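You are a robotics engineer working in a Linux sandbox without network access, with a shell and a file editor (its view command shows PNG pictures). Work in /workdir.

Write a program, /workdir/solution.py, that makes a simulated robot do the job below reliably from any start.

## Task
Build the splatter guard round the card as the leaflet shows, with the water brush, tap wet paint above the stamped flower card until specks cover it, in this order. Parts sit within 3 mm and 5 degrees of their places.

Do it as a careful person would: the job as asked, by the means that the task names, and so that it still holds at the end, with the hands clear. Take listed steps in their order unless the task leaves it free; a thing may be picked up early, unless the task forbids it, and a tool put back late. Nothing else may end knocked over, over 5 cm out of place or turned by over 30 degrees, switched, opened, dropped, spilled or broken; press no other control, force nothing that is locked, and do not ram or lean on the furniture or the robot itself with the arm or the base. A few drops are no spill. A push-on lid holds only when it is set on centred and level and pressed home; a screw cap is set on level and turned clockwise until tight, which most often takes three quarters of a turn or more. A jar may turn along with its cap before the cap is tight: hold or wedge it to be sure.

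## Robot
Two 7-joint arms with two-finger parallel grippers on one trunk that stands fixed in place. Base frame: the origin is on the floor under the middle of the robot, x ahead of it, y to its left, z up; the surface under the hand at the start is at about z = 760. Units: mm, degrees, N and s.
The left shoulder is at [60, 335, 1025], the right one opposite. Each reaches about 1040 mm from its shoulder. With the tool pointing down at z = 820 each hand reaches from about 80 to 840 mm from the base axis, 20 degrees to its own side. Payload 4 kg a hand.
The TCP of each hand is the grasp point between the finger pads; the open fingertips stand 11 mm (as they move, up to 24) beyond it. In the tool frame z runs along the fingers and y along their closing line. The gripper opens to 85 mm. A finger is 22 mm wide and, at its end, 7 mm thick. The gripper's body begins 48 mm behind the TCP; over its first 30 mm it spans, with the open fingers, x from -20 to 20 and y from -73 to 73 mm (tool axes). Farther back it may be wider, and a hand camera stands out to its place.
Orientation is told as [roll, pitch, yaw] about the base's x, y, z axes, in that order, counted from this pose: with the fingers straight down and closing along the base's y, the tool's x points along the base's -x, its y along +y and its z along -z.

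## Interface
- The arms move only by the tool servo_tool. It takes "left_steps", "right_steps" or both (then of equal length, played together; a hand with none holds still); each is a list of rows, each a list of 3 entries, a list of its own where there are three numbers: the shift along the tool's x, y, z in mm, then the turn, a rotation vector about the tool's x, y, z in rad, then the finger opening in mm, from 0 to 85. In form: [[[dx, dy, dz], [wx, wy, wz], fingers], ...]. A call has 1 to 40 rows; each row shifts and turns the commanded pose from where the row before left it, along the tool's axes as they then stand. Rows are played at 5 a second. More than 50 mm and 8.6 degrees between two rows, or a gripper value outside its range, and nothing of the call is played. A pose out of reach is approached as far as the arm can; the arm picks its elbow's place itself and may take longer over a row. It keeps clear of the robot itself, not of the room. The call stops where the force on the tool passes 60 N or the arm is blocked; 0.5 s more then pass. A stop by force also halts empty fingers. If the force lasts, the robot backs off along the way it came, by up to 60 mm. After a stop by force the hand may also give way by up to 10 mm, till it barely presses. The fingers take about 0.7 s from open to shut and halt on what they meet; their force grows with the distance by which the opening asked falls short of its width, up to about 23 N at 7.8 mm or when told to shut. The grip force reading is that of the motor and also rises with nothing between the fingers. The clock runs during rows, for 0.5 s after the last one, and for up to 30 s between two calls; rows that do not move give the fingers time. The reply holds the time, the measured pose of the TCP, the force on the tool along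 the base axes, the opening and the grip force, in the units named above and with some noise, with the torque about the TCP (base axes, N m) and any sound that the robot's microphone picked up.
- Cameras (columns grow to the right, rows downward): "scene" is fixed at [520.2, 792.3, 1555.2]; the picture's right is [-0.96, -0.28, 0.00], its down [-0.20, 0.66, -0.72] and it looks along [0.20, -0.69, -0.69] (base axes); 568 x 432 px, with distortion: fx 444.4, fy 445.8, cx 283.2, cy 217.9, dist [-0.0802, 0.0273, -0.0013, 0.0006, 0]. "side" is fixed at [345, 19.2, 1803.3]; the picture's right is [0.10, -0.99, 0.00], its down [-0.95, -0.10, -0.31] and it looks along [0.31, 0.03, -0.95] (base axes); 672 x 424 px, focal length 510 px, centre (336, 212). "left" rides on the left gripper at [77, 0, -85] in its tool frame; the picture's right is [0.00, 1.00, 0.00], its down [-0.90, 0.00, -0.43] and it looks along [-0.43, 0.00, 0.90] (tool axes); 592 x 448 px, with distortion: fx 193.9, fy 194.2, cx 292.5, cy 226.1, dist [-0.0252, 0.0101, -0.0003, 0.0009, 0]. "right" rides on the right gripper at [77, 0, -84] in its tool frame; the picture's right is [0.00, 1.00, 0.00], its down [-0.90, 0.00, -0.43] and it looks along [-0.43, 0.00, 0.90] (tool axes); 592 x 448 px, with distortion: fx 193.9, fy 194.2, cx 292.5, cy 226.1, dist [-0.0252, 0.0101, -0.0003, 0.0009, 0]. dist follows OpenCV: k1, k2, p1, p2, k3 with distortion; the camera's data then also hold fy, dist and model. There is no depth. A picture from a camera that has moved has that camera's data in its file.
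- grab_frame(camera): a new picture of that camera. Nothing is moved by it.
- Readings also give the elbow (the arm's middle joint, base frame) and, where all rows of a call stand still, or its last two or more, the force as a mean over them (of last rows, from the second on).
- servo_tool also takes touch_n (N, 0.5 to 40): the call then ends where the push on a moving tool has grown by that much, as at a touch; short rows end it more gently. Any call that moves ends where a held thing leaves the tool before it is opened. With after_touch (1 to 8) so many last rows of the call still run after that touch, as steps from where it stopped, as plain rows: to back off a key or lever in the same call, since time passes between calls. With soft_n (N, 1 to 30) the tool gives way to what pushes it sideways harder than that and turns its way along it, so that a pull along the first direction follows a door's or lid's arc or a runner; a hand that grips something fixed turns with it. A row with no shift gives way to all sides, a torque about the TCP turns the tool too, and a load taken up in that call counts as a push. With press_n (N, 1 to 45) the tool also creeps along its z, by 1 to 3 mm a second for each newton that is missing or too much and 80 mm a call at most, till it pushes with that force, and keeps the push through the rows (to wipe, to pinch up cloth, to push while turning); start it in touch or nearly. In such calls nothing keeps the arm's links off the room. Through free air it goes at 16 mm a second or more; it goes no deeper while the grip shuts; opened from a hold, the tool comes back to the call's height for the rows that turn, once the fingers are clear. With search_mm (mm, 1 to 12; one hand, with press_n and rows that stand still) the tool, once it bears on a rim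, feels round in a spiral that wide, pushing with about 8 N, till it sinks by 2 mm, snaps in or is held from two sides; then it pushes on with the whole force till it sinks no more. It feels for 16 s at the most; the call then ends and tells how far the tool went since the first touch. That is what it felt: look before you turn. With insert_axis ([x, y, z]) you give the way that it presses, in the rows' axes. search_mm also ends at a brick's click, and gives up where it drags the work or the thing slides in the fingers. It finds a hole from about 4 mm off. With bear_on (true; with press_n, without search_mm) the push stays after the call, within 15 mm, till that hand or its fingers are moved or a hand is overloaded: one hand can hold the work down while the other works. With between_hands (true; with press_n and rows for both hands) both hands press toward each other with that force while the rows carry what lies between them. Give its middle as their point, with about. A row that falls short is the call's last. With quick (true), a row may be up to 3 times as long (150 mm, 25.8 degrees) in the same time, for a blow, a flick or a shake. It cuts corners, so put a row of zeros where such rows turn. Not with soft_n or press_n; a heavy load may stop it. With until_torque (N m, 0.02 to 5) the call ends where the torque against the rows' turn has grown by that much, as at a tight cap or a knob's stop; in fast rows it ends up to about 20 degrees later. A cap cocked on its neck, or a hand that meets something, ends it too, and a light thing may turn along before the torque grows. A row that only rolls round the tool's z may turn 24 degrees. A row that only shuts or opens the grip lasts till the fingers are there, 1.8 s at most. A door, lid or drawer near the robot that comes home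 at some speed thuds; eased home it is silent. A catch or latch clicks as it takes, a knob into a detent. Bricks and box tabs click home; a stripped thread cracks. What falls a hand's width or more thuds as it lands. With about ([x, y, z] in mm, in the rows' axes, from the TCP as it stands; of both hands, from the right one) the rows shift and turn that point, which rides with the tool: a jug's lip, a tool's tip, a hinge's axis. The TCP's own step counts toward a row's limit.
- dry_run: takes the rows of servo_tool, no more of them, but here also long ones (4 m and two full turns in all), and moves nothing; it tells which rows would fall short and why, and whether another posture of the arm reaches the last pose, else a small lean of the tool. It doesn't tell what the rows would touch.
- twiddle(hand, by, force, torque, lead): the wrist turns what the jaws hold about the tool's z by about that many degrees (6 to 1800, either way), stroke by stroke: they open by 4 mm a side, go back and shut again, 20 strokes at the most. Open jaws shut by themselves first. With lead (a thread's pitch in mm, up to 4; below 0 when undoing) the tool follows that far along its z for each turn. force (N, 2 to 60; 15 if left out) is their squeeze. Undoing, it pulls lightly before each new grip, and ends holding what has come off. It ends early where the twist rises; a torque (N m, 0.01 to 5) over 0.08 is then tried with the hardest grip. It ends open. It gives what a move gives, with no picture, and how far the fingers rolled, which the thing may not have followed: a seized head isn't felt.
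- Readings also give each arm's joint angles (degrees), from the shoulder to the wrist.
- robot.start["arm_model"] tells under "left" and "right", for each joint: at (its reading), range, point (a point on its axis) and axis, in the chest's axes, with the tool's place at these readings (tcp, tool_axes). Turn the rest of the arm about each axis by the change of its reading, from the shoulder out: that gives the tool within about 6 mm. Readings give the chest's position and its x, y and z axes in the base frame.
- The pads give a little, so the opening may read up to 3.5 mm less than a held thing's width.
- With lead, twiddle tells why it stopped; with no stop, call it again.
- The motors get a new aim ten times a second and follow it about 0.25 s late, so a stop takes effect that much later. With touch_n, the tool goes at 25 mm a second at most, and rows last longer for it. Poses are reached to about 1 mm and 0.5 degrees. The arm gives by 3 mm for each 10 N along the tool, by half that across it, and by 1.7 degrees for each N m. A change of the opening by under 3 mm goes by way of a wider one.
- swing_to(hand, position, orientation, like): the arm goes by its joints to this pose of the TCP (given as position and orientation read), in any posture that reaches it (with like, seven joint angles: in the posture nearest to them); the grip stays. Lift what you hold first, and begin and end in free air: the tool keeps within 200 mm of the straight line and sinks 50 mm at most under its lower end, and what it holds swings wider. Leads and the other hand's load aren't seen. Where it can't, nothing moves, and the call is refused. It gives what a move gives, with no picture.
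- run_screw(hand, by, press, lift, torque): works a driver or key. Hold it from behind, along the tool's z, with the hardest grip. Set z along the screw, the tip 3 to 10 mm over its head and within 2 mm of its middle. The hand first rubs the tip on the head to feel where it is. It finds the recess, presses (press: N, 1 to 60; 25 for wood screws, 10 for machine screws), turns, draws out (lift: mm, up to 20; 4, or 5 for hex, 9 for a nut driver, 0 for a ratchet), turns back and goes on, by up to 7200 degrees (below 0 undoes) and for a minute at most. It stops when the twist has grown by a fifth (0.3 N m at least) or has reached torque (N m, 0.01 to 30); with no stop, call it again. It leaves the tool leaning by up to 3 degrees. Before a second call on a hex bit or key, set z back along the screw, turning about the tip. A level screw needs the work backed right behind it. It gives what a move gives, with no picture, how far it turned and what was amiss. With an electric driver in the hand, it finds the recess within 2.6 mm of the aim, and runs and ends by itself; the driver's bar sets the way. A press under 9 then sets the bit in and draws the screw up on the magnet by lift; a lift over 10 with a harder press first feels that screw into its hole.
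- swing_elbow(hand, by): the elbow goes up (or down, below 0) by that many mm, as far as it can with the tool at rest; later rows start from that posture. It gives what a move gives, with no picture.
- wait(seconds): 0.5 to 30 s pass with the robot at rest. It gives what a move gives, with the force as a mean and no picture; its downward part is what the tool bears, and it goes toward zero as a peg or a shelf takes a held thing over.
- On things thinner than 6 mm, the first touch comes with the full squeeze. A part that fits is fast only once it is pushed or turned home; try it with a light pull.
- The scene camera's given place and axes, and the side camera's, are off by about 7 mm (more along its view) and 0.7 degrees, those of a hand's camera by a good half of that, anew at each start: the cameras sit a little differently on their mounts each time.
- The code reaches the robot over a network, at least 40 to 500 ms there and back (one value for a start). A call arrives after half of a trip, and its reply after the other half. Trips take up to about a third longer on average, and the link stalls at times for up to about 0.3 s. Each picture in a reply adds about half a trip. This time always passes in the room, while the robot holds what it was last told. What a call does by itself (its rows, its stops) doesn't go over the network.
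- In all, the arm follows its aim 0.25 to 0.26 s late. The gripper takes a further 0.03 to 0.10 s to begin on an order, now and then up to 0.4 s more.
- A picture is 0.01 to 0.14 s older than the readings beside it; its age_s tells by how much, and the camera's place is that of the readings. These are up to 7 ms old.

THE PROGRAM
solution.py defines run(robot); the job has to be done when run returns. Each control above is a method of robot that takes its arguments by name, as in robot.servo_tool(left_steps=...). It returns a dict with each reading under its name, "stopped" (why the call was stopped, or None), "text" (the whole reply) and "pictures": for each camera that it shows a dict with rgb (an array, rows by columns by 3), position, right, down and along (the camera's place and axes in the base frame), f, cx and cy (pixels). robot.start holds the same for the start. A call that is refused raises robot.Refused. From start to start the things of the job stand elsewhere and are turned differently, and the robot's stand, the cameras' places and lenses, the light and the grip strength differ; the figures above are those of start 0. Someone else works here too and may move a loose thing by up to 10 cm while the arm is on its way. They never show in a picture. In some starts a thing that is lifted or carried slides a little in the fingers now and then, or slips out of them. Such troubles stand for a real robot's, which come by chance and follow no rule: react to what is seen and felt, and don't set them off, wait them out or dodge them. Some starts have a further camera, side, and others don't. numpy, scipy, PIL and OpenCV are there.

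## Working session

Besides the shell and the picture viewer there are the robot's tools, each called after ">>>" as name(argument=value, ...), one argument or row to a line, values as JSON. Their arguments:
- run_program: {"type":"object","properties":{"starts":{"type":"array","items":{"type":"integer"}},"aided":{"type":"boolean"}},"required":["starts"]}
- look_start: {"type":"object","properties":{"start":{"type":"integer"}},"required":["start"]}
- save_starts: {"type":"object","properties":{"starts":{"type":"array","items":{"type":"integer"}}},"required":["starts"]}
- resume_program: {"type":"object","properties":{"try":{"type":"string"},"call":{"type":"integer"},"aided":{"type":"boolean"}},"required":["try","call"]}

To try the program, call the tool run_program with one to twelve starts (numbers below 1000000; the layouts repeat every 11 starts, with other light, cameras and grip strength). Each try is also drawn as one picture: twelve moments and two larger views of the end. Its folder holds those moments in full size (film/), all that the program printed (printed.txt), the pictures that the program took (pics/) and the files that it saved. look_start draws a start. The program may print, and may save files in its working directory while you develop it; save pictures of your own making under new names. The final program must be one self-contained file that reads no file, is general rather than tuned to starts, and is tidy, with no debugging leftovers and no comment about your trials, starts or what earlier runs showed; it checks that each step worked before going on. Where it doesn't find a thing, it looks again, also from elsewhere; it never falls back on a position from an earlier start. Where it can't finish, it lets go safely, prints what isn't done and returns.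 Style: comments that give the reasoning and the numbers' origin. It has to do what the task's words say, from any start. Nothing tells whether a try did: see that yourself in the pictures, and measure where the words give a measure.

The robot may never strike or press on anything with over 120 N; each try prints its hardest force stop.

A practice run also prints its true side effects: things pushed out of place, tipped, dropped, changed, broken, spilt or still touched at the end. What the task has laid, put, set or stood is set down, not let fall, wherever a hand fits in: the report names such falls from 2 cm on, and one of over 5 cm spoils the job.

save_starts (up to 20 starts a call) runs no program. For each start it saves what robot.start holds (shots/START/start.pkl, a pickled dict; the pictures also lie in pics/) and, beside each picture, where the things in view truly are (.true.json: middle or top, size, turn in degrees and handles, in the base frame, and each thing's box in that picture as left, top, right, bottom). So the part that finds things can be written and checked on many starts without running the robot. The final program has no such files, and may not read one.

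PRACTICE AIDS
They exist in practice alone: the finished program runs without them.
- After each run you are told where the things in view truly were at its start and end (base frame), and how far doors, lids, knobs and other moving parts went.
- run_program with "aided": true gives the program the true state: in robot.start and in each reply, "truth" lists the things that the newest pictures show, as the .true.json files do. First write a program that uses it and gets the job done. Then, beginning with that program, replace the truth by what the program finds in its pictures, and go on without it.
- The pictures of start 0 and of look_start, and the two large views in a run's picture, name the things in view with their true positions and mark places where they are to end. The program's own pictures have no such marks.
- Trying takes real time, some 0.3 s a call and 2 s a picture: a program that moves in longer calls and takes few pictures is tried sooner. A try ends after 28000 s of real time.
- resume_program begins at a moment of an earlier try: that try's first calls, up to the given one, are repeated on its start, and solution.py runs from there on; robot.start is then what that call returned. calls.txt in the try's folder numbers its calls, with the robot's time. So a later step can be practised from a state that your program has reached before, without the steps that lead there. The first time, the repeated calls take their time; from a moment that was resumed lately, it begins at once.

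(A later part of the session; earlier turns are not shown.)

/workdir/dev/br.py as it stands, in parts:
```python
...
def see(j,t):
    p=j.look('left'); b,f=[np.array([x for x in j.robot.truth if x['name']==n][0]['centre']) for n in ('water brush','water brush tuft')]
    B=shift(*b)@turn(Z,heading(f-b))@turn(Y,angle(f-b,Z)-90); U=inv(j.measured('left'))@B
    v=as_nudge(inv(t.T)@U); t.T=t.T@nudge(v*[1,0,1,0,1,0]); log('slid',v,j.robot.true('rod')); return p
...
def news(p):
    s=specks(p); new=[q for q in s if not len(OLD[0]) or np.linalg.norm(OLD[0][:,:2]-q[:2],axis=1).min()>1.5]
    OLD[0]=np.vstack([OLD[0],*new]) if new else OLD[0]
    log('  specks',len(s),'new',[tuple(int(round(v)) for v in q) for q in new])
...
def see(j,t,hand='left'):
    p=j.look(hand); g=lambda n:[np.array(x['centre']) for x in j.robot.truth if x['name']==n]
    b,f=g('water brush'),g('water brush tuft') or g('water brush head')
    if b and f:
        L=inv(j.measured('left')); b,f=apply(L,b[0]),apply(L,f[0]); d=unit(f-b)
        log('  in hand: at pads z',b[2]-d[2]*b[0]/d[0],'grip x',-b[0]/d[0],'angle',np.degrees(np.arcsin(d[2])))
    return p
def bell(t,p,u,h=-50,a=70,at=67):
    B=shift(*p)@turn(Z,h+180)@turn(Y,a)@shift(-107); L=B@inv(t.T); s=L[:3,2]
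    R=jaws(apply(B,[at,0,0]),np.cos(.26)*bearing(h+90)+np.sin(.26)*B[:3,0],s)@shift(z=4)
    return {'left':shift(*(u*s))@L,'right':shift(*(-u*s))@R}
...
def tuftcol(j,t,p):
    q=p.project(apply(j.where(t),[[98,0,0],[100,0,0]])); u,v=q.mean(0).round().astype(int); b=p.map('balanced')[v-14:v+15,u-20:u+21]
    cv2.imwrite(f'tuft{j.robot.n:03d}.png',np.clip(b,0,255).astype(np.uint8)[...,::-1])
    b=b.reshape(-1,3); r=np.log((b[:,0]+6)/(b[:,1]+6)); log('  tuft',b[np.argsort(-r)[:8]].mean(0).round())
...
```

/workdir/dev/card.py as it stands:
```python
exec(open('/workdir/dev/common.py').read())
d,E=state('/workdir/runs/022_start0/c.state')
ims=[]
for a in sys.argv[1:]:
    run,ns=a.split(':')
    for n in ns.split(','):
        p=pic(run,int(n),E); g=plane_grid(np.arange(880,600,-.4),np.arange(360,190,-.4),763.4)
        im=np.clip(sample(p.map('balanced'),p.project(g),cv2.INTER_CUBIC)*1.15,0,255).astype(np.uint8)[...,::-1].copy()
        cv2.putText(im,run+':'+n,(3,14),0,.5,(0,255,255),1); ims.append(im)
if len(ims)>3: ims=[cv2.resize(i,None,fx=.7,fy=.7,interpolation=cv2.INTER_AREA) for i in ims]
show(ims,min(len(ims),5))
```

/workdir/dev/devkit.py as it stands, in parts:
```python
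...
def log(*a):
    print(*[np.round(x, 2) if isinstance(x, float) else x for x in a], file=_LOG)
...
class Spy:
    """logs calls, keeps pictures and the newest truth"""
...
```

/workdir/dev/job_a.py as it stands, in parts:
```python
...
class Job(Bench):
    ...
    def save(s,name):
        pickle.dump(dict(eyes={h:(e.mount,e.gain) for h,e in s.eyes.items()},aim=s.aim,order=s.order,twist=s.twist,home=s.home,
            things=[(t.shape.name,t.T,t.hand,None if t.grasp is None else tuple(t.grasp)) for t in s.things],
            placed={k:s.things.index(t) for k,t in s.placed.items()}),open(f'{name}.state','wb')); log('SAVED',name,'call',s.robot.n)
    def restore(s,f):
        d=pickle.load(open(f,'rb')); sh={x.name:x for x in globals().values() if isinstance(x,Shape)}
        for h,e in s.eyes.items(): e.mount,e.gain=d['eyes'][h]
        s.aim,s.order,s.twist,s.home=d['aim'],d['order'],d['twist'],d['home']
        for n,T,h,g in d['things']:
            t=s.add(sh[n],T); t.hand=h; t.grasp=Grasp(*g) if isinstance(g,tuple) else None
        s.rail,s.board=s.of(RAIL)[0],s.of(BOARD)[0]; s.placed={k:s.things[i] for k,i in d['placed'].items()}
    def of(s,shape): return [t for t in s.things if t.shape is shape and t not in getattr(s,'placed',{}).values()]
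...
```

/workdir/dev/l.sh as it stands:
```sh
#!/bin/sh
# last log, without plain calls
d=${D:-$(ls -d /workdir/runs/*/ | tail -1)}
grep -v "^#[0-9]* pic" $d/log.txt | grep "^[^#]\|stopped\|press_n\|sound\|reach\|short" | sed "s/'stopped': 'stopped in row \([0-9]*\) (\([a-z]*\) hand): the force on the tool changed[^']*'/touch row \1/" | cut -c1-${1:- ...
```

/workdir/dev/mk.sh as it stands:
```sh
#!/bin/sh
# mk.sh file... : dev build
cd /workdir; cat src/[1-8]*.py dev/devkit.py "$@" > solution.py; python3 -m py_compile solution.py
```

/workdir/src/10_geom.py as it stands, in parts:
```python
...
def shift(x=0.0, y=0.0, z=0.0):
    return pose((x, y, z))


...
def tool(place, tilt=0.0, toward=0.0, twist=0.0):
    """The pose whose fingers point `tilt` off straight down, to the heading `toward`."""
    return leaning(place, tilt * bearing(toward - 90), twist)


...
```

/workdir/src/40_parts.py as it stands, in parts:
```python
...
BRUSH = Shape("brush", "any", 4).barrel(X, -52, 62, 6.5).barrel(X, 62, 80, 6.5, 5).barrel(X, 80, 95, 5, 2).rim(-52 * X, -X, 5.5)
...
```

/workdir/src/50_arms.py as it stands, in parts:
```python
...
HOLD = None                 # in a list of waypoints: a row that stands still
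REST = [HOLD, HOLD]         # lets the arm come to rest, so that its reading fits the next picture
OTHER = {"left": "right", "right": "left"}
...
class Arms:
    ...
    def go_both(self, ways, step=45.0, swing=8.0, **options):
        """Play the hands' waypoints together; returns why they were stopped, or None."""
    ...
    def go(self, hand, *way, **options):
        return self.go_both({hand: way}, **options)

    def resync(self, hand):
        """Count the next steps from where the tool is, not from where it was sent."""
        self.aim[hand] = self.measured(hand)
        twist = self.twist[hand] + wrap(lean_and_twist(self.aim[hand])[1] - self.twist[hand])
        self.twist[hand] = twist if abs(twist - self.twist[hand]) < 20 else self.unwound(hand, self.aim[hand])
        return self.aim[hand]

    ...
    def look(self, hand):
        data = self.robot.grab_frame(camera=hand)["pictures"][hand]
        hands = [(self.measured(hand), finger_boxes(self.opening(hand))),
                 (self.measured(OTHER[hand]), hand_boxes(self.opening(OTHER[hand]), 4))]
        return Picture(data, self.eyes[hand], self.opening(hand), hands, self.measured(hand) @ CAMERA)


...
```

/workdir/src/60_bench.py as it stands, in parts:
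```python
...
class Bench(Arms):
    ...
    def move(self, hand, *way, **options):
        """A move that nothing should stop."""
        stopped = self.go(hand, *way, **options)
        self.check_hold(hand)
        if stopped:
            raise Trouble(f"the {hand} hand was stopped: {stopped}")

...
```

>>> resume_program(
  try="036_start0",
  call=193,
  aided=true,
)

```text
start 0: the program ran to its end; ended at 409 s after 41 calls; force stops 0; side effects: none; picture: runs/037_start0/film.png
truly, at the start (base frame, mm): grooved post middle [617.0, -103.0, 812.0], turned -90.0 degrees; long guard panel middle [691.0, 15.0, 805.0], turned 0.0 degrees; grooved post middle [618.0, -248.0, 801.0], turned -38.0 degrees; long guard panel middle [691.0, -23.0, 805.0], turned 0.0 degrees; short guard panel middle [687.0, -61.0, 798.0], turned 0.0 degrees; wooden guard brace middle [687.0, -150.0, 774.0], turned 0.0 degrees; wooden tapping rod middle [687.0, -186.0, 786.0], turned -90.0 degrees; water brush middle [710.0, 116.0, 770.0], turned 90.0 degrees; stamped flower card middle [743.0, 278.0, 763.0], its own corners [[635.0, 322.0, 763.0], [636.0, 233.0, 763.0], [852.0, 235.0, 763.0], [851.0, 323.0, 763.0]], 100% lying open; water brush head middle [640.0, 116.0, 770.0], turned 90.0 degrees; small project board middle [687.0, -85.0, 773.0], turned -90.0 degrees; cutting mat middle [801.0, 350.0, 761.0], turned -90.0 degrees; sponge middle [845.0, -325.0, 776.0]
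truly, at the end (base frame, mm): grooved post middle [876.0, 359.0, 808.0], turned 0.0 degrees; long guard panel middle [763.0, 359.0, 799.0], turned 0.0 degrees; grooved post middle [877.0, 198.0, 808.0], turned 0.0 degrees; long guard panel middle [765.0, 197.0, 799.0], turned 1.0 degrees; short guard panel middle [876.0, 278.0, 806.0], turned -90.0 degrees; wooden guard brace middle [876.0, 278.0, 842.0], turned -90.0 degrees; wooden tapping rod middle [695.0, 278.0, 823.0], turned -179.0 degrees; water brush middle [637.0, 277.0, 904.0], turned 73.0 degrees; stamped flower card middle [743.0, 278.0, 763.0], its own corners [[635.0, 321.0, 763.0], [636.0, 233.0, 763.0], [852.0, 235.0, 763.0], [851.0, 323.0, 763.0]], 100% lying open; water brush head middle [569.0, 277.0, 889.0], turned 73.0 degrees; water brush tuft middle [538.0, 277.0, 882.0], turned to 0.1 degrees (shut 0.0, open 65.0); cutting mat middle [801.0, 350.0, 761.0], turned -90.0 degrees; green guard rail middle [876.0, 279.0, 770.0], turned -90.0 degrees; porcelain palette middle [720.0, 535.0, 771.0], turned -55.0 degrees; small project board middle [687.0, -84.0, 773.0], turned -90.0 degrees; splatter guard leaflet middle [984.0, 360.0, 902.0], turned -90.0 degrees
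truly, parts that move: white lamp head turns from 0 (shut) to 35 (open) degrees: -0 at the start, -0 to -0 on the way, -0 at the end; water brush tuft turns from 0 (shut) to 65 (open) degrees: 0.1 at the start, 0.1 to 0.1 on the way, 0.1 at the end
```

```bash
cd /workdir; dev/l.sh 600; grep -B1 quick runs/037*/log.txt | cut -c1-150; python3 dev/card.py 037:8,16,24,32,40
```

```text
  in hand: at pads z 17.61 grip x -20.47 angle -1.9
  tuft [79. 67. 75.]
ring [55.  0. 97.] 2 (75, 75)
  blots []
  specks 0 new []
  in hand: at pads z 17.7 grip x -20.42 angle -1.01
  tuft [82. 72. 80.]
ring [55.  0. 97.] 2 (75, 75)
  blots []
  specks 3 new [(36, 24, 12), (48, 4, 13), (54, 22, 5)]
  in hand: at pads z 15.68 grip x -21.14 angle 0.85
  tuft [59. 46. 30.]
ring [95.  0. 97.] 5 (75, 75)
  blots [(70, 26, 11)]
  specks 3 new []
  in hand: at pads z 15.34 grip x -23.21 angle 8.87
  tuft [95. 84. 89.]
ring [25.  0. 97.] 5 (90, 90)
  blots [(70, 26, 11)]
  specks 7 new [(58, -22, 4), (68, -23, 8), (74, -17, 6), (100, -24, 4)]
  in hand: at pads z 15.43 grip x -28.01 angle 2.7
  tuft [80. 75. 76.]
ring [65.  0. 97.] 9 (90, 90)
  blots [(70, 26, 11)]
  specks 8 new [(56, 14, 4), (60, 32, 6)]
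SAVED c call 41
#2 t345.7  R6 [761.7, 270.5, 897.9] F[-0.4, 0.1, -0.1] w84.8   
#3 t347.5  L6 [768.4, 256.3, 985.1] F[-0.2, 0.1, -1.1] w12.9 R6 [761.8, 269.8, 899.2] F[0.2, -0.1, 0.1] w84.8 {'quick': 1.0}  
--
#10 t358.5  R6 [762.9, 272.5, 898.2] F[-1.0, -0.8, -0.6] w84.8   
#11 t360.3  L6 [768.1, 256.7, 985.4] F[0.6, -0.1, -0.2] w13.4 R6 [764.2, 273.1, 896.0] F[-0.4, 0.2, -1.2] w84.8 {'quick': 1.0}  
--
#18 t371.4  R6 [801.6, 269.1, 895.8] F[-0.1, 0.2, 0.0] w84.8   
#19 t373.9  L9 [807.9, 257.9, 987.2] F[-0.3, 0.0, 0.3] w12.8 q[-11, 52, 7, 76, -92, 62, 123] R9 [802.4, 274.4, 896.2] F[0.3, 0.2, 0.7] w84.8 q[23, 78,
--
#26 t384.6  R6 [731.8, 268.7, 896.8] F[-0.3, 0.5, 0.0] w84.8   
#27 t387.2  L9 [735.5, 260.6, 985.0] F[-0.2, -0.8, -0.7] w12.8 q[-14, 45, 6, 92, -95, 64, 134] R9 [737.0, 270.9, 896.7] F[0.2, -0.7, -0.3] w84.8 q[23,
--
#34 t397.9  R6 [772.8, 266.7, 898.5] F[0.1, 0.4, -0.2] w84.8   
#35 t401.7  L13 [778.2, 255.1, 990.1] F[-1.3, -0.3, -0.5] w13.1 q[-12, 49, 7, 83, -93, 63, 127] R13 [772.0, 273.1, 893.8] F[0.8, 0.8, 0.9] w84.8 q[23,
```

View /workdir/view/a.png

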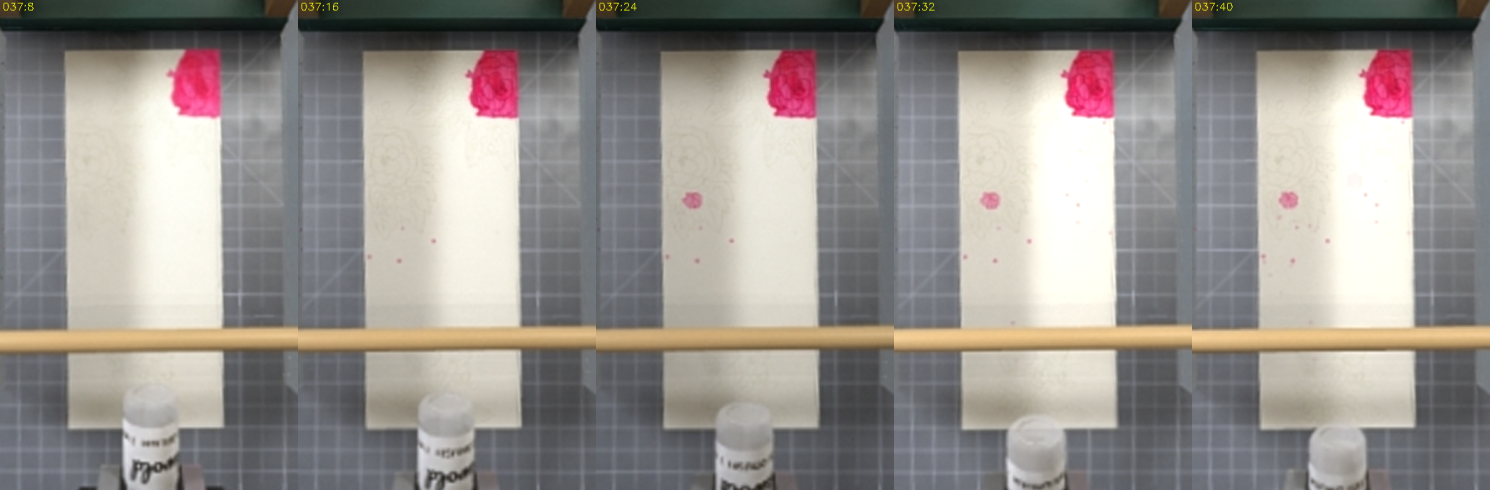

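```bash
cd /workdir; cat >> dev/br.py <<'E'
def ring(j,t,p,n,S=(75,75),holds=2,**k):
    c=bell(t,p,0,**k); out=shift(z=20)@c['right']@shift(z=-130)
    j.go_both({'left':[shift(z=20)@c['left'],c['left']],'right':[out]})
    j.go('right',c['right'],*REST)
    j.go_both({h:[bell(t,p,s/2,**k)[h]] for h,s in zip(OTHER,S)},step=12)
    ways={h:[w for i in range(n) for w in [bell(t,p,-s/2*(-1)**i,**k)[h]]+[HOLD]*holds]+[c[h],*REST] for h,s in zip(OTHER,S)}
    j.go_both(ways,step=149.9,quick=True)
    j.go('right',c['right']@shift(z=-90,x=-30),*REST); tuftcol(j,t,see(j,t,'right'))
    j.go('right',out); j.go('left',tool((660,278,925),10,0,0),*REST); log('ring',p-[695,278,763],n,S); news(j.look('left'))
E
cat > dev/main_a.py <<'E'
def run(robot):
    j=Job(Spy(robot)); j.restore('/workdir/runs/036_start0/b.state'); j.resync('left')
    t=j.of(BRUSH)[0]; j.move('left',10,10)
    for x,n,S in ((730,2,52),(770,2,60),(750,2,70),(720,4,60),(780,8,60)): ring(j,t,np.array([x,278,860.]),n,(S,S))
    j.go('left',HOLD); j.save('c')
E
dev/mk.sh dev/job_a.py dev/br.py dev/main_a.py
```

```text
(no output)
```

>>> resume_program(
  try="036_start0",
  call=193,
  aided=true,
)

```text
start 0: the program ran to its end; ended at 421 s after 47 calls; force stops 0; side effects: none; picture: runs/038_start0/film.png
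truly, at the start (base frame, mm): grooved post middle [617.0, -103.0, 812.0], turned -90.0 degrees; long guard panel middle [691.0, 15.0, 805.0], turned 0.0 degrees; grooved post middle [618.0, -248.0, 801.0], turned -38.0 degrees; long guard panel middle [691.0, -23.0, 805.0], turned 0.0 degrees; short guard panel middle [687.0, -61.0, 798.0], turned 0.0 degrees; wooden guard brace middle [687.0, -150.0, 774.0], turned 0.0 degrees; wooden tapping rod middle [687.0, -186.0, 786.0], turned -90.0 degrees; water brush middle [710.0, 116.0, 770.0], turned 90.0 degrees; stamped flower card middle [743.0, 278.0, 763.0], its own corners [[635.0, 322.0, 763.0], [636.0, 233.0, 763.0], [852.0, 235.0, 763.0], [851.0, 323.0, 763.0]], 100% lying open; water brush head middle [640.0, 116.0, 770.0], turned 90.0 degrees; small project board middle [687.0, -85.0, 773.0], turned -90.0 degrees; cutting mat middle [801.0, 350.0, 761.0], turned -90.0 degrees; sponge middle [845.0, -325.0, 776.0]
truly, at the end (base frame, mm): grooved post middle [876.0, 359.0, 808.0], turned 0.0 degrees; long guard panel middle [763.0, 359.0, 799.0], turned 0.0 degrees; grooved post middle [877.0, 198.0, 808.0], turned 0.0 degrees; long guard panel middle [765.0, 197.0, 799.0], turned 1.0 degrees; short guard panel middle [876.0, 278.0, 806.0], turned -90.0 degrees; wooden guard brace middle [876.0, 278.0, 842.0], turned -90.0 degrees; wooden tapping rod middle [695.0, 278.0, 823.0], turned -179.0 degrees; water brush middle [630.0, 278.0, 912.0], turned 89.0 degrees; stamped flower card middle [743.0, 278.0, 763.0], its own corners [[635.0, 321.0, 763.0], [636.0, 233.0, 763.0], [852.0, 235.0, 763.0], [851.0, 323.0, 763.0]], 100% lying open; water brush head middle [561.0, 278.0, 912.0], turned 89.0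 degrees; cutting mat middle [801.0, 350.0, 761.0], turned -90.0 degrees; green guard rail middle [876.0, 279.0, 770.0], turned -90.0 degrees; porcelain palette middle [720.0, 535.0, 771.0], turned -55.0 degrees; brush cover middle [956.0, 94.0, 771.0], turned 20.0 degrees; small project board middle [687.0, -84.0, 773.0], turned -90.0 degrees; splatter guard leaflet middle [984.0, 360.0, 902.0], turned -90.0 degrees
truly, parts that move: white lamp head turns from 0 (shut) to 35 (open) degrees: -0 at the start, -0 to -0 on the way, -0 at the end; water brush tuft turns from 0 (shut) to 65 (open) degrees: 0 at the start, 0 to 0.1 on the way, 0.1 at the end
```

```bash
cd /workdir; dev/l.sh 800; python3 dev/card.py 038:9,18,27,36,45
```

```text
  in hand: at pads z 16.51 grip x -20.36 angle -10.49
  tuft [178. 178. 178.]
ring [35.  0. 97.] 2 (52, 52)
  blots []
  specks 0 new []
  in hand: at pads z 16.0 grip x -21.81 angle -16.96
  tuft [54. 41. 25.]
ring [75.  0. 97.] 2 (60, 60)
  blots []
  specks 0 new []
  in hand: at pads z 16.03 grip x -23.5 angle -20.32
  tuft [87. 88. 93.]
ring [55.  0. 97.] 2 (70, 70)
  blots [(52, 1, 10)]
  specks 1 new [(107, -16, 6)]
  in hand: at pads z 16.23 grip x -26.14 angle -12.88
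  tuft [139. 143. 156.]
ring [25.  0. 97.] 4 (60, 60)
  blots [(52, 1, 10)]
  specks 1 new []
  in hand: at pads z 12.98 grip x -32.19 angle -10.03
  tuft [73. 55. 35.]
ring [85.  0. 97.] 8 (60, 60)
  blots [(52, 1, 10)]
  specks 13 new [(52, 26, 4), (62, 40, 4), (65, 16, 5), (68, 26, 4), (72, 5, 4), (96, -22, 4), (96, -14, 5), (98, 22, 5), (101, -8, 5), (105, -13, 5), (112, 4, 5), (120, 14, 6)]
SAVED c call 47Traceback (most recent call last):
  File "/workdir/dev/card.py", line 7, in <module>
    p=pic(run,int(n),E); g=plane_grid(np.arange(880,600,-.4),np.arange(360,190,-.4),763.4)
  File "<string>", line 28, in pic
IndexError: list index out of range
```

View /workdir/view/a.png

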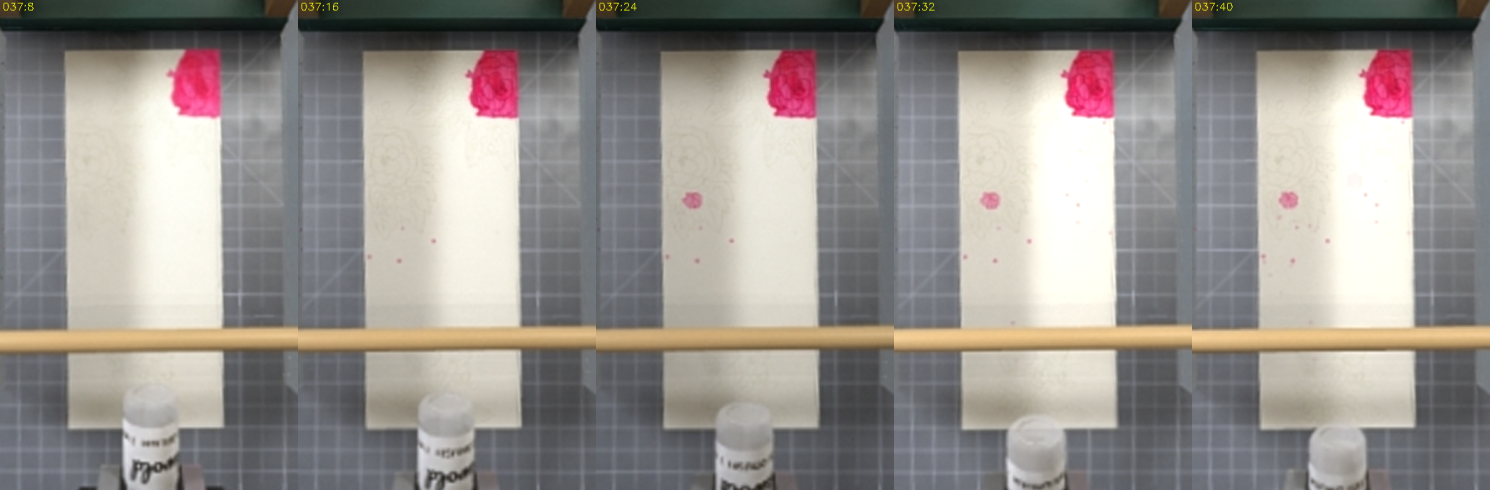

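```bash
cd /workdir; ls; ls src dev; wc -l src/*.py dev/*.py; ls runs | tail -20
```

```text
__pycache__
dev
pics
runs
shots
solution.py
src
start0
view
dev:
base0.py
br.py
cam0.py
card.py
common.py
devkit.py
job_a.py
l.sh
lib1.py
main_a.py
mk.sh
mont.py
mot1.py
pics.py
t1.py
t_cal.py
t_cal2.py
t_cal3.py
t_col.py
t_dim.py
t_dim2.py
t_z.py
truths.py
tuft.py

src:
10_geom.py
20_camera.py
30_shape.py
40_parts.py
50_arms.py
55_grasps.py
60_bench.py
  110 src/10_geom.py
  270 src/20_camera.py
  178 src/30_shape.py
   71 src/40_parts.py
  164 src/50_arms.py
   68 src/55_grasps.py
  234 src/60_bench.py
   37 dev/base0.py
   82 dev/br.py
   16 dev/cam0.py
   11 dev/card.py
   36 dev/common.py
   33 dev/devkit.py
   98 dev/job_a.py
  163 dev/lib1.py
    5 dev/main_a.py
   12 dev/mont.py
   55 dev/mot1.py
   11 dev/pics.py
   17 dev/t1.py
   12 dev/t_cal.py
   27 dev/t_cal2.py
    6 dev/t_cal3.py
   15 dev/t_col.py
   65 dev/t_dim.py
   27 dev/t_dim2.py
   16 dev/t_z.py
    9 dev/truths.py
    6 dev/tuft.py
 1854 total
019_start0
020_start0
021_start0
022_start0
023_start0
024_start0
025_start0
026_start0
027_start0
028_start0
029_start0
030_start0
031_start0
032_start0
033_start0
034_start0
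035_start0
036_start0
037_start0
038_start0
```

```bash
cd /workdir; cat src/10_geom.py src/20_camera.py
```

```text
import collections
import functools
import itertools

import cv2
import numpy as np
from scipy import ndimage, optimize
from scipy.spatial.transform import Rotation

# ---------------------------------------------------------------- geometry
# Lengths are mm, angles degrees, poses 4 x 4 matrices in the base frame.

X, Y, Z = np.eye(3)


class Trouble(Exception):
    """A step did not work out; the text tells which."""


def unit(v):
    v = np.asarray(v, float)
    return v / np.maximum(np.linalg.norm(v, axis=-1, keepdims=True), 1e-12)


def pose(place=(0, 0, 0), axes=None):
    T = np.eye(4)
    T[:3, 3] = place
    if axes is not None:
        T[:3, :3] = axes
    return T


def shift(x=0.0, y=0.0, z=0.0):
    return pose((x, y, z))


def turn(axis, degrees):
    return pose(axes=Rotation.from_rotvec(unit(axis) * np.radians(degrees)).as_matrix())


def level(x, y, z, yaw):
    return shift(x, y, z) @ turn(Z, yaw)


def nudge(v):
    """The small motion with shift v[:3] and rotation vector v[3:] (degrees)."""
    return pose(v[:3], Rotation.from_rotvec(np.radians(v[3:6])).as_matrix())


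def as_nudge(T):
    return np.r_[T[:3, 3], np.degrees(Rotation.from_matrix(T[:3, :3]).as_rotvec())]


def inv(T):
    return pose(-T[:3, :3].T @ T[:3, 3], T[:3, :3].T)


def apply(T, points):
    return np.asarray(points, float) @ T[:3, :3].T + T[:3, 3]


def heading(v):
    return np.degrees(np.arctan2(v[1], v[0]))


def bearing(degrees):
    return np.array([np.cos(np.radians(degrees)), np.sin(np.radians(degrees)), 0.0])


def wrap(degrees, period=360.0):
    return (degrees + period / 2) % period - period / 2


def angle(a, b):
    return np.degrees(np.arccos(np.clip(unit(a) @ unit(b), -1, 1)))


def apart(A, B):
    """Distance and angle between two poses."""
    v = as_nudge(inv(A) @ B)
    return np.linalg.norm(v[:3]), np.linalg.norm(v[3:])


# A tool pose is told by its lean from straight down and its twist about the
# upright. Twist 0 has the camera on the far side, which is the middle of the
# last joint's range; moves that keep the twist continuous never wind it up.
DOWN = pose(axes=np.diag([1.0, -1.0, -1.0]))


def leaning(place, lean, twist):
    return shift(*place) @ nudge(np.r_[0, 0, 0, lean[0], lean[1], 0]) @ turn(Z, twist) @ DOWN


def tool(place, tilt=0.0, toward=0.0, twist=0.0):
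    """The pose whose fingers point `tilt` off straight down, to the heading `toward`."""
    return leaning(place, tilt * bearing(toward - 90), twist)


def lean_and_twist(T):
    lean = unit(np.cross(-Z, T[:3, 2])) * angle(-Z, T[:3, 2])
    upright = Rotation.from_rotvec(-np.radians(lean)).apply(T[:3, 0].copy())
    return lean[:2], heading(upright)


def jaws(place, along, closing):
    """The tool pose with the fingers along one direction, closing along another."""
    z = unit(along)
    y = unit(closing - z * (z @ closing))
    return pose(place, np.column_stack([np.cross(y, z), y, z]))


# ---------------------------------------------------------------- the hand's shape

TABLE = 760.0        # height of the table, as the task gives it
MAT = TABLE + 3      # top of the cutting mat
SHOULDER = {"left": np.array([60.0, 332.0, 1025.0]), "right": np.array([60.0, -332.0, 1025.0])}
WRIST = 310.0        # from the TCP back to the wrist's middle (arm model)
CAMERA = pose((76.8, 0, -85), np.array([[0, 1, 0], [-0.902, 0, -0.4317], [-0.4317, 0, 0.902]]).T)


def fingertip(opening):
    """How far the fingertips stand beyond the TCP: they swing on an arc from 11 to 24."""
    return float(np.interp(opening, [0, 28, 45, 59, 72, 85], [24.3, 23.5, 21.8, 19.3, 15.8, 11.0]))


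@functools.lru_cache(maxsize=None)
def hand_boxes(opening, slices=1):
    """Boxes (low corner, high corner) in the tool frame that enclose the hand.

    Pads and body follow the task's figures, the links and the rest the hand's
    outline in the other hand's camera. More slices follow the links more closely.
    """
    g, t = opening / 2, fingertip(opening)
    crank = np.radians(39 - 0.54 * opening)
    knuckle = np.array([30.6 + 31.7 * np.cos(crank), -83.5 + 31.7 * np.sin(crank)])
    side = [((-11, g, t - 38), (11, g + 7, t)), ((-8, g + 7, t - 40), (8, g + 12.5, t - 7))]
    for a, b, half in (((g + 7.5, t - 44.5), (g + 25.5, t - 51), 13.5), ((g + 25.5, t - 51), knuckle, 13.5),
                       ((13.2, -77.5), (g + 7.5, t - 44.5), 19.5)):
        joints = np.linspace(a, b, slices + 1)
        side += [((-half, *(np.minimum(p, q) - 5.5)), (half, *(np.maximum(p, q) + 5.5))) for p, q in zip(joints, joints[1:])]
    boxes = side + [((x0, -y1, z0), (x1, -y0, z1)) for (x0, y0, z0), (x1, y1, z1) in side]
    return np.array(boxes + [((-20, -knuckle[0] - 5.5, -100), (20, knuckle[0] + 5.5, -63)),
                             ((-38, -38, -240), (38, 38, -80)),
                             ((-47, -47, -355), (47, 47, -240)),
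                             ((-56, -16, -125), (-35, 16, -78)),
                             ((35, -48, -180), (86, 48, -128)),
                             ((60, -16, -120), (100, 16, -79))], float)


def finger_boxes(opening):
    """The part of the hand that its own camera sees."""
    return hand_boxes(opening, 4)[:-5]


def ray_hits(origin, points, boxes, short=0.0):
    """Which lines of sight from origin to the points enter a box over `short` before they end."""
    d = points - origin
    length = np.linalg.norm(d, axis=-1)
    enter, leave = -np.inf, np.inf
    for k in range(3):
        rate = 1 / np.where(np.abs(d[:, k]) < 1e-9, 1e-9, d[:, k])
        a, b = np.outer(boxes[:, 0, k] - origin[k], rate), np.outer(boxes[:, 1, k] - origin[k], rate)
        enter, leave = np.maximum(enter, np.minimum(a, b)), np.minimum(leave, np.maximum(a, b))
    return ((enter < leave) & (leave > 0) & (enter * length < length - short)).any(0)


# ---------------------------------------------------------------- pictures

class Eye:
    """What has been learnt about one hand's camera in this run."""

    def __init__(self):
        self.mount = np.eye(4)      # from its stated place to its true one
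        self.gain = np.ones(3, np.float32)      # undoes its colour cast
        self.hand_masks = {}

    def balance(self, pictures):
        """Table and mat are grey and fill most of these pictures, so their median is the cast."""
        logs = np.concatenate([np.log(p.rgb[::4, ::4].reshape(-1, 3) + 1) for p in pictures])
        logs = logs[(logs.min(1) > np.log(70)) & (logs.max(1) < np.log(235))]
        tint = logs - logs.mean(1, keepdims=True)
        cast = np.median(tint, 0)
        cast = np.median(tint[np.linalg.norm(tint - cast, axis=1) < 0.1], 0)
        self.gain = np.exp(-cast).astype(np.float32)


def stated_camera(data):
    axes = np.column_stack([data["right"], data["down"], data["along"]])
    return pose(data["position"], Rotation.from_matrix(axes).as_matrix())


class Picture:
    def __init__(self, data, eye, opening, hands=(), stated=None):
        self.eye, self.opening = eye, opening
        self.hands = list(hands)        # (pose, boxes) of each hand at that moment: they hide things
        self.rgb = np.ascontiguousarray(data["rgb"], np.float32)
        self.maps = {}
        self.stated = stated_camera(data) if stated is None else stated
        self.focal = np.array([data["f"], data.get("fy", data["f"])])
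        self.centre = np.array([data["cx"], data["cy"]]) - 0.5      # stated from the corner of pixel 0
        self.dist = np.asarray(data.get("dist", np.zeros(5)), float)

    @property
    def camera(self):
        return self.stated @ self.eye.mount

    @property
    def place(self):
        return self.camera[:3, 3]

    def distort(self, x, y):
        k1, k2, p1, p2, k3 = self.dist
        r = np.minimum(x * x + y * y, 6.0)
        return np.stack([x * k + 2 * p1 * x * y + p2 * (r + 2 * x * x),
                         y * k + 2 * p2 * x * y + p1 * (r + 2 * y * y)], -1)

    def project(self, points, camera=None):
        p = apply(inv(self.camera if camera is None else camera), points)
        depth = np.maximum(p[..., 2], 1.0)
        x, y = np.clip(p[..., 0] / depth, -4, 4), np.clip(p[..., 1] / depth, -4, 4)
        return self.distort(x, y) * self.focal + self.centre

    def rays(self, pixels, camera=None):
        want = (np.asarray(pixels, float) - self.centre) / self.focal
        xy = want.copy()
        for _ in range(5):
            xy += want - self.distort(xy[..., 0], xy[..., 1])
        axes = (self.camera if camera is None else camera)[:3, :3]
        return unit(np.concatenate([xy, np.ones_like(xy[..., :1])], -1)) @ axes.T

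    def map(self, name):
        """A derived image by its name in MAPS, made once."""
        if name not in self.maps:
            self.maps[name] = np.ascontiguousarray(MAPS[name](self), np.float32)
        return self.maps[name]

    def hand_mask(self):
        """The pixels that the camera's own hand may cover."""
        key = round(self.opening / 2)
        if key not in self.eye.hand_masks:
            rows, cols = self.rgb.shape[:2]
            grid = np.stack(np.meshgrid(np.arange(0.5, cols, 2), np.arange(0.5, rows, 2)), -1)
            camera = CAMERA @ self.eye.mount
            far = camera[:3, 3] + 400 * self.rays(grid.reshape(-1, 2), camera)
            boxes = finger_boxes(self.opening) + np.array([[-2.5], [2.5]])
            mask = ray_hits(camera[:3, 3], far, boxes).reshape(grid.shape[:2]).astype(np.uint8)
            self.eye.hand_masks[key] = cv2.resize(mask, (cols, rows), interpolation=cv2.INTER_NEAREST) > 0
        return self.eye.hand_masks[key]

    def shows(self, pixels):
        """Which pixels lie in the picture and clear of the hand."""
        rows, cols = self.rgb.shape[:2]
        u, v = np.rint(pixels[..., 0]).astype(int), np.rint(pixels[..., 1]).astype(int)
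        inside = (u > 1) & (v > 1) & (u < cols - 2) & (v < rows - 2)
        return inside & ~self.hand_mask()[np.clip(v, 0, rows - 1), np.clip(u, 0, cols - 1)]


def ramp(value, low, high):
    return np.clip((value - low) / (high - low), 0, 1)


# Colours are told by log ratios, which shade and exposure hardly change.
# warm (red over blue): wood and board 0.5 to 0.9, card 0.2, table 0, panels about -0.2.
# green (over the mean of red and blue): rail and knobs over 0.2, pink paint far below 0.
MAPS = {
    "balanced": lambda p: p.rgb * p.eye.gain,
    "log": lambda p: np.log(cv2.GaussianBlur(p.map("balanced"), (0, 0), 0.7) + 6),
    "light": lambda p: p.map("log").mean(2),
    "warm": lambda p: p.map("log") @ np.float32([1, 0, -1]),
    "green": lambda p: p.map("log") @ np.float32([-0.5, 1, -0.5]),
    "channels": lambda p: cv2.GaussianBlur(p.map("balanced"), (0, 0), 0.5) @ np.float32(
        [[0.3, 0.9, -0.6], [0.5, 0, 1.2], [0.2, -0.9, -0.6]]),
    "wood": lambda p: ramp(p.map("warm"), 0.25, 0.45) * ramp(p.map("green"), 0.3, 0.2) * ramp(p.map("green"), -0.15, -0.05),
    "teal": lambda p: ramp(p.map("green") - 0.5 * p.map("warm"), 0.2, 0.33) * ramp(p.map("green"), 0.08, 0.14),
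    "any": lambda p: np.ones(p.rgb.shape[:2]),
}


def sample(image, pixels, how=cv2.INTER_LINEAR):
    """The image's values at any array of pixel places."""
    flat = np.asarray(pixels, np.float32).reshape(-1, 2)
    padded = np.zeros((len(flat) // 1024 + 1, 1024, 2), np.float32)     # remap takes maps under 32767 a side
    padded.reshape(-1, 2)[:len(flat)] = flat
    out = cv2.remap(image, padded, None, how, borderMode=cv2.BORDER_REPLICATE)
    return out.reshape(-1, *image.shape[2:])[:len(flat)].reshape(*np.shape(pixels)[:-1], *image.shape[2:])


def plane_grid(xs, ys, z):
    return np.stack(np.meshgrid(xs, ys, [z], indexing="ij"), -1)[:, :, 0]


def meet(origins, rays, weights):
    """The points nearest to bundles of rays; the arrays run over views, then points."""
    across = (np.eye(3) - rays[..., :, None] * rays[..., None, :]) * weights[..., None, None]
    pull = (across @ origins[:, None, :, None]).sum(0)
    return np.linalg.solve(across.sum(0) + 1e-9 * np.eye(3), pull)[..., 0]


# ---------------------------------------------------------------- camera calibration
# A hand camera sits some 4 mm off its stated place, and the joints of the
# guard have under 1 mm of play. The mount is found by asking that marks on the
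# table, seen from several sides, stay in one place.

def track_marks(pictures, marks, reach, unique):
    """Match a level patch round each mark from the first picture into the others."""
    half = 12 if unique else 8
    patch = plane_grid(np.arange(-half, half + 1), np.arange(-half, half + 1), 0)
    span = np.arange(-half - reach, half + reach + 1)
    window = plane_grid(span, span, 0)
    pixels = np.zeros((len(pictures), len(marks), 2))
    seen = np.zeros(pixels.shape[:2], bool)
    pixels[0], seen[0] = pictures[0].project(marks), True
    templates = sample(pictures[0].rgb.mean(2), pictures[0].project(marks[:, None, None] + patch), cv2.INTER_CUBIC)
    for k, picture in enumerate(pictures[1:], 1):
        at = picture.project(marks[:, None, None] + window)
        windows = sample(picture.rgb.mean(2), at, cv2.INTER_CUBIC)
        clear = picture.shows(at[:, reach:-reach:4, reach:-reach:4]).all((1, 2))
        offsets = np.zeros_like(marks)
        for i in np.flatnonzero(clear):
            c = cv2.matchTemplate(windows[i], templates[i], cv2.TM_CCOEFF_NORMED)
            a, b = np.unravel_index(c.argmax(), c.shape)
            if c[a, b] < 0.8 or not (0 < a < 2 * reach and 0 < b < 2 * reach):
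                continue
            if unique:      # the mat's grid repeats, so a wide search needs a peak that stands alone
                rest = c.copy()
                rest[max(a - 4, 0):a + 5, max(b - 4, 0):b + 5] = -1
                if 1 - rest.max() < 1.5 * (1 - c[a, b]) + 0.03:
                    continue
            n = c[a - 1:a + 2, b - 1:b + 2].astype(float)
            mixed = (n[0, 0] + n[2, 2] - n[0, 2] - n[2, 0]) / 4
            bend = -np.array([[n[0, 1] - 2 * n[1, 1] + n[2, 1], mixed], [mixed, n[1, 0] - 2 * n[1, 1] + n[1, 2]]])
            if np.linalg.eigvalsh(bend)[0] > 0.012:
                step = np.linalg.solve(bend, [(n[2, 1] - n[0, 1]) / 2, (n[1, 2] - n[1, 0]) / 2])
                offsets[i, :2], seen[k, i] = np.array([a, b]) - reach + step, True
        pixels[k] = picture.project(marks + offsets)
    keep = seen.sum(0) >= 3
    return pixels[:, keep], seen[:, keep]


def calibrate(pictures, middle):
    """Set the camera's mount; returns the number of marks that agree and their misfit in pixels."""
    eye = pictures[0].eye
    span = np.arange(-220, 221)
    grid = plane_grid(middle[0] + span, middle[1] + span, MAT)
    at = pictures[0].project(grid)
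    views = sum(p.shows(p.project(grid[::4, ::4])).astype(np.uint8) for p in pictures)
    usable = pictures[0].shows(at) & (cv2.resize(views, grid.shape[1::-1]) >= 3)
    usable = cv2.erode(usable.astype(np.uint8), np.ones((21, 21), np.uint8))
    plan = cv2.GaussianBlur(np.sqrt(sample(pictures[0].rgb.mean(2), at)), (0, 0), 1.2)
    corners = cv2.goodFeaturesToTrack(plan, 400, 0.002, 9, mask=usable, blockSize=7)
    if corners is None:
        return 0, np.inf
    corners = corners[:, 0].astype(int)
    marks = grid[corners[:, 1], corners[:, 0]]

    def misfit(v):
        cameras = [p.stated @ nudge(v) for p in pictures]
        rays = np.array([r @ c[:3, :3].T for r, c in zip(own_rays, cameras)])
        points = meet(np.array([c[:3, 3] for c in cameras]), rays, seen.astype(float))
        return (np.array([p.project(points, c) for p, c in zip(pictures, cameras)]) - pixels) * seen[..., None], points[:, 2]

    def residuals(v):       # most marks lie on the mat, which steadies the scale
        off, heights = misfit(v)
        return np.r_[off[seen].ravel(), 0.1 * (heights - MAT), scale * v / spread]

    v = np.zeros(6)
    spread = np.array([3, 3, 7, 0.3, 0.3, 0.3])      # the stated size of the mount's error
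    for reach, unique, scale in ((24, True, 1.0), (4, False, 0.3), (2, False, 0.2)):
        eye.mount = nudge(v)
        pixels, seen = track_marks(pictures, marks, reach, unique)
        if seen.shape[1] < 4:
            return 0, np.inf
        own_rays = [p.rays(q, np.eye(4)) for p, q in zip(pictures, pixels)]
        for loss in ("soft_l1", "cauchy"):
            v = optimize.least_squares(residuals, v, loss=loss, f_scale=scale, x_scale=spread, max_nfev=25).x
    eye.mount = nudge(v)
    eye.hand_masks.clear()
    worst = np.linalg.norm(misfit(v)[0], axis=2).max(0)
    return int((worst < 0.7).sum()), float(np.median(worst))
```

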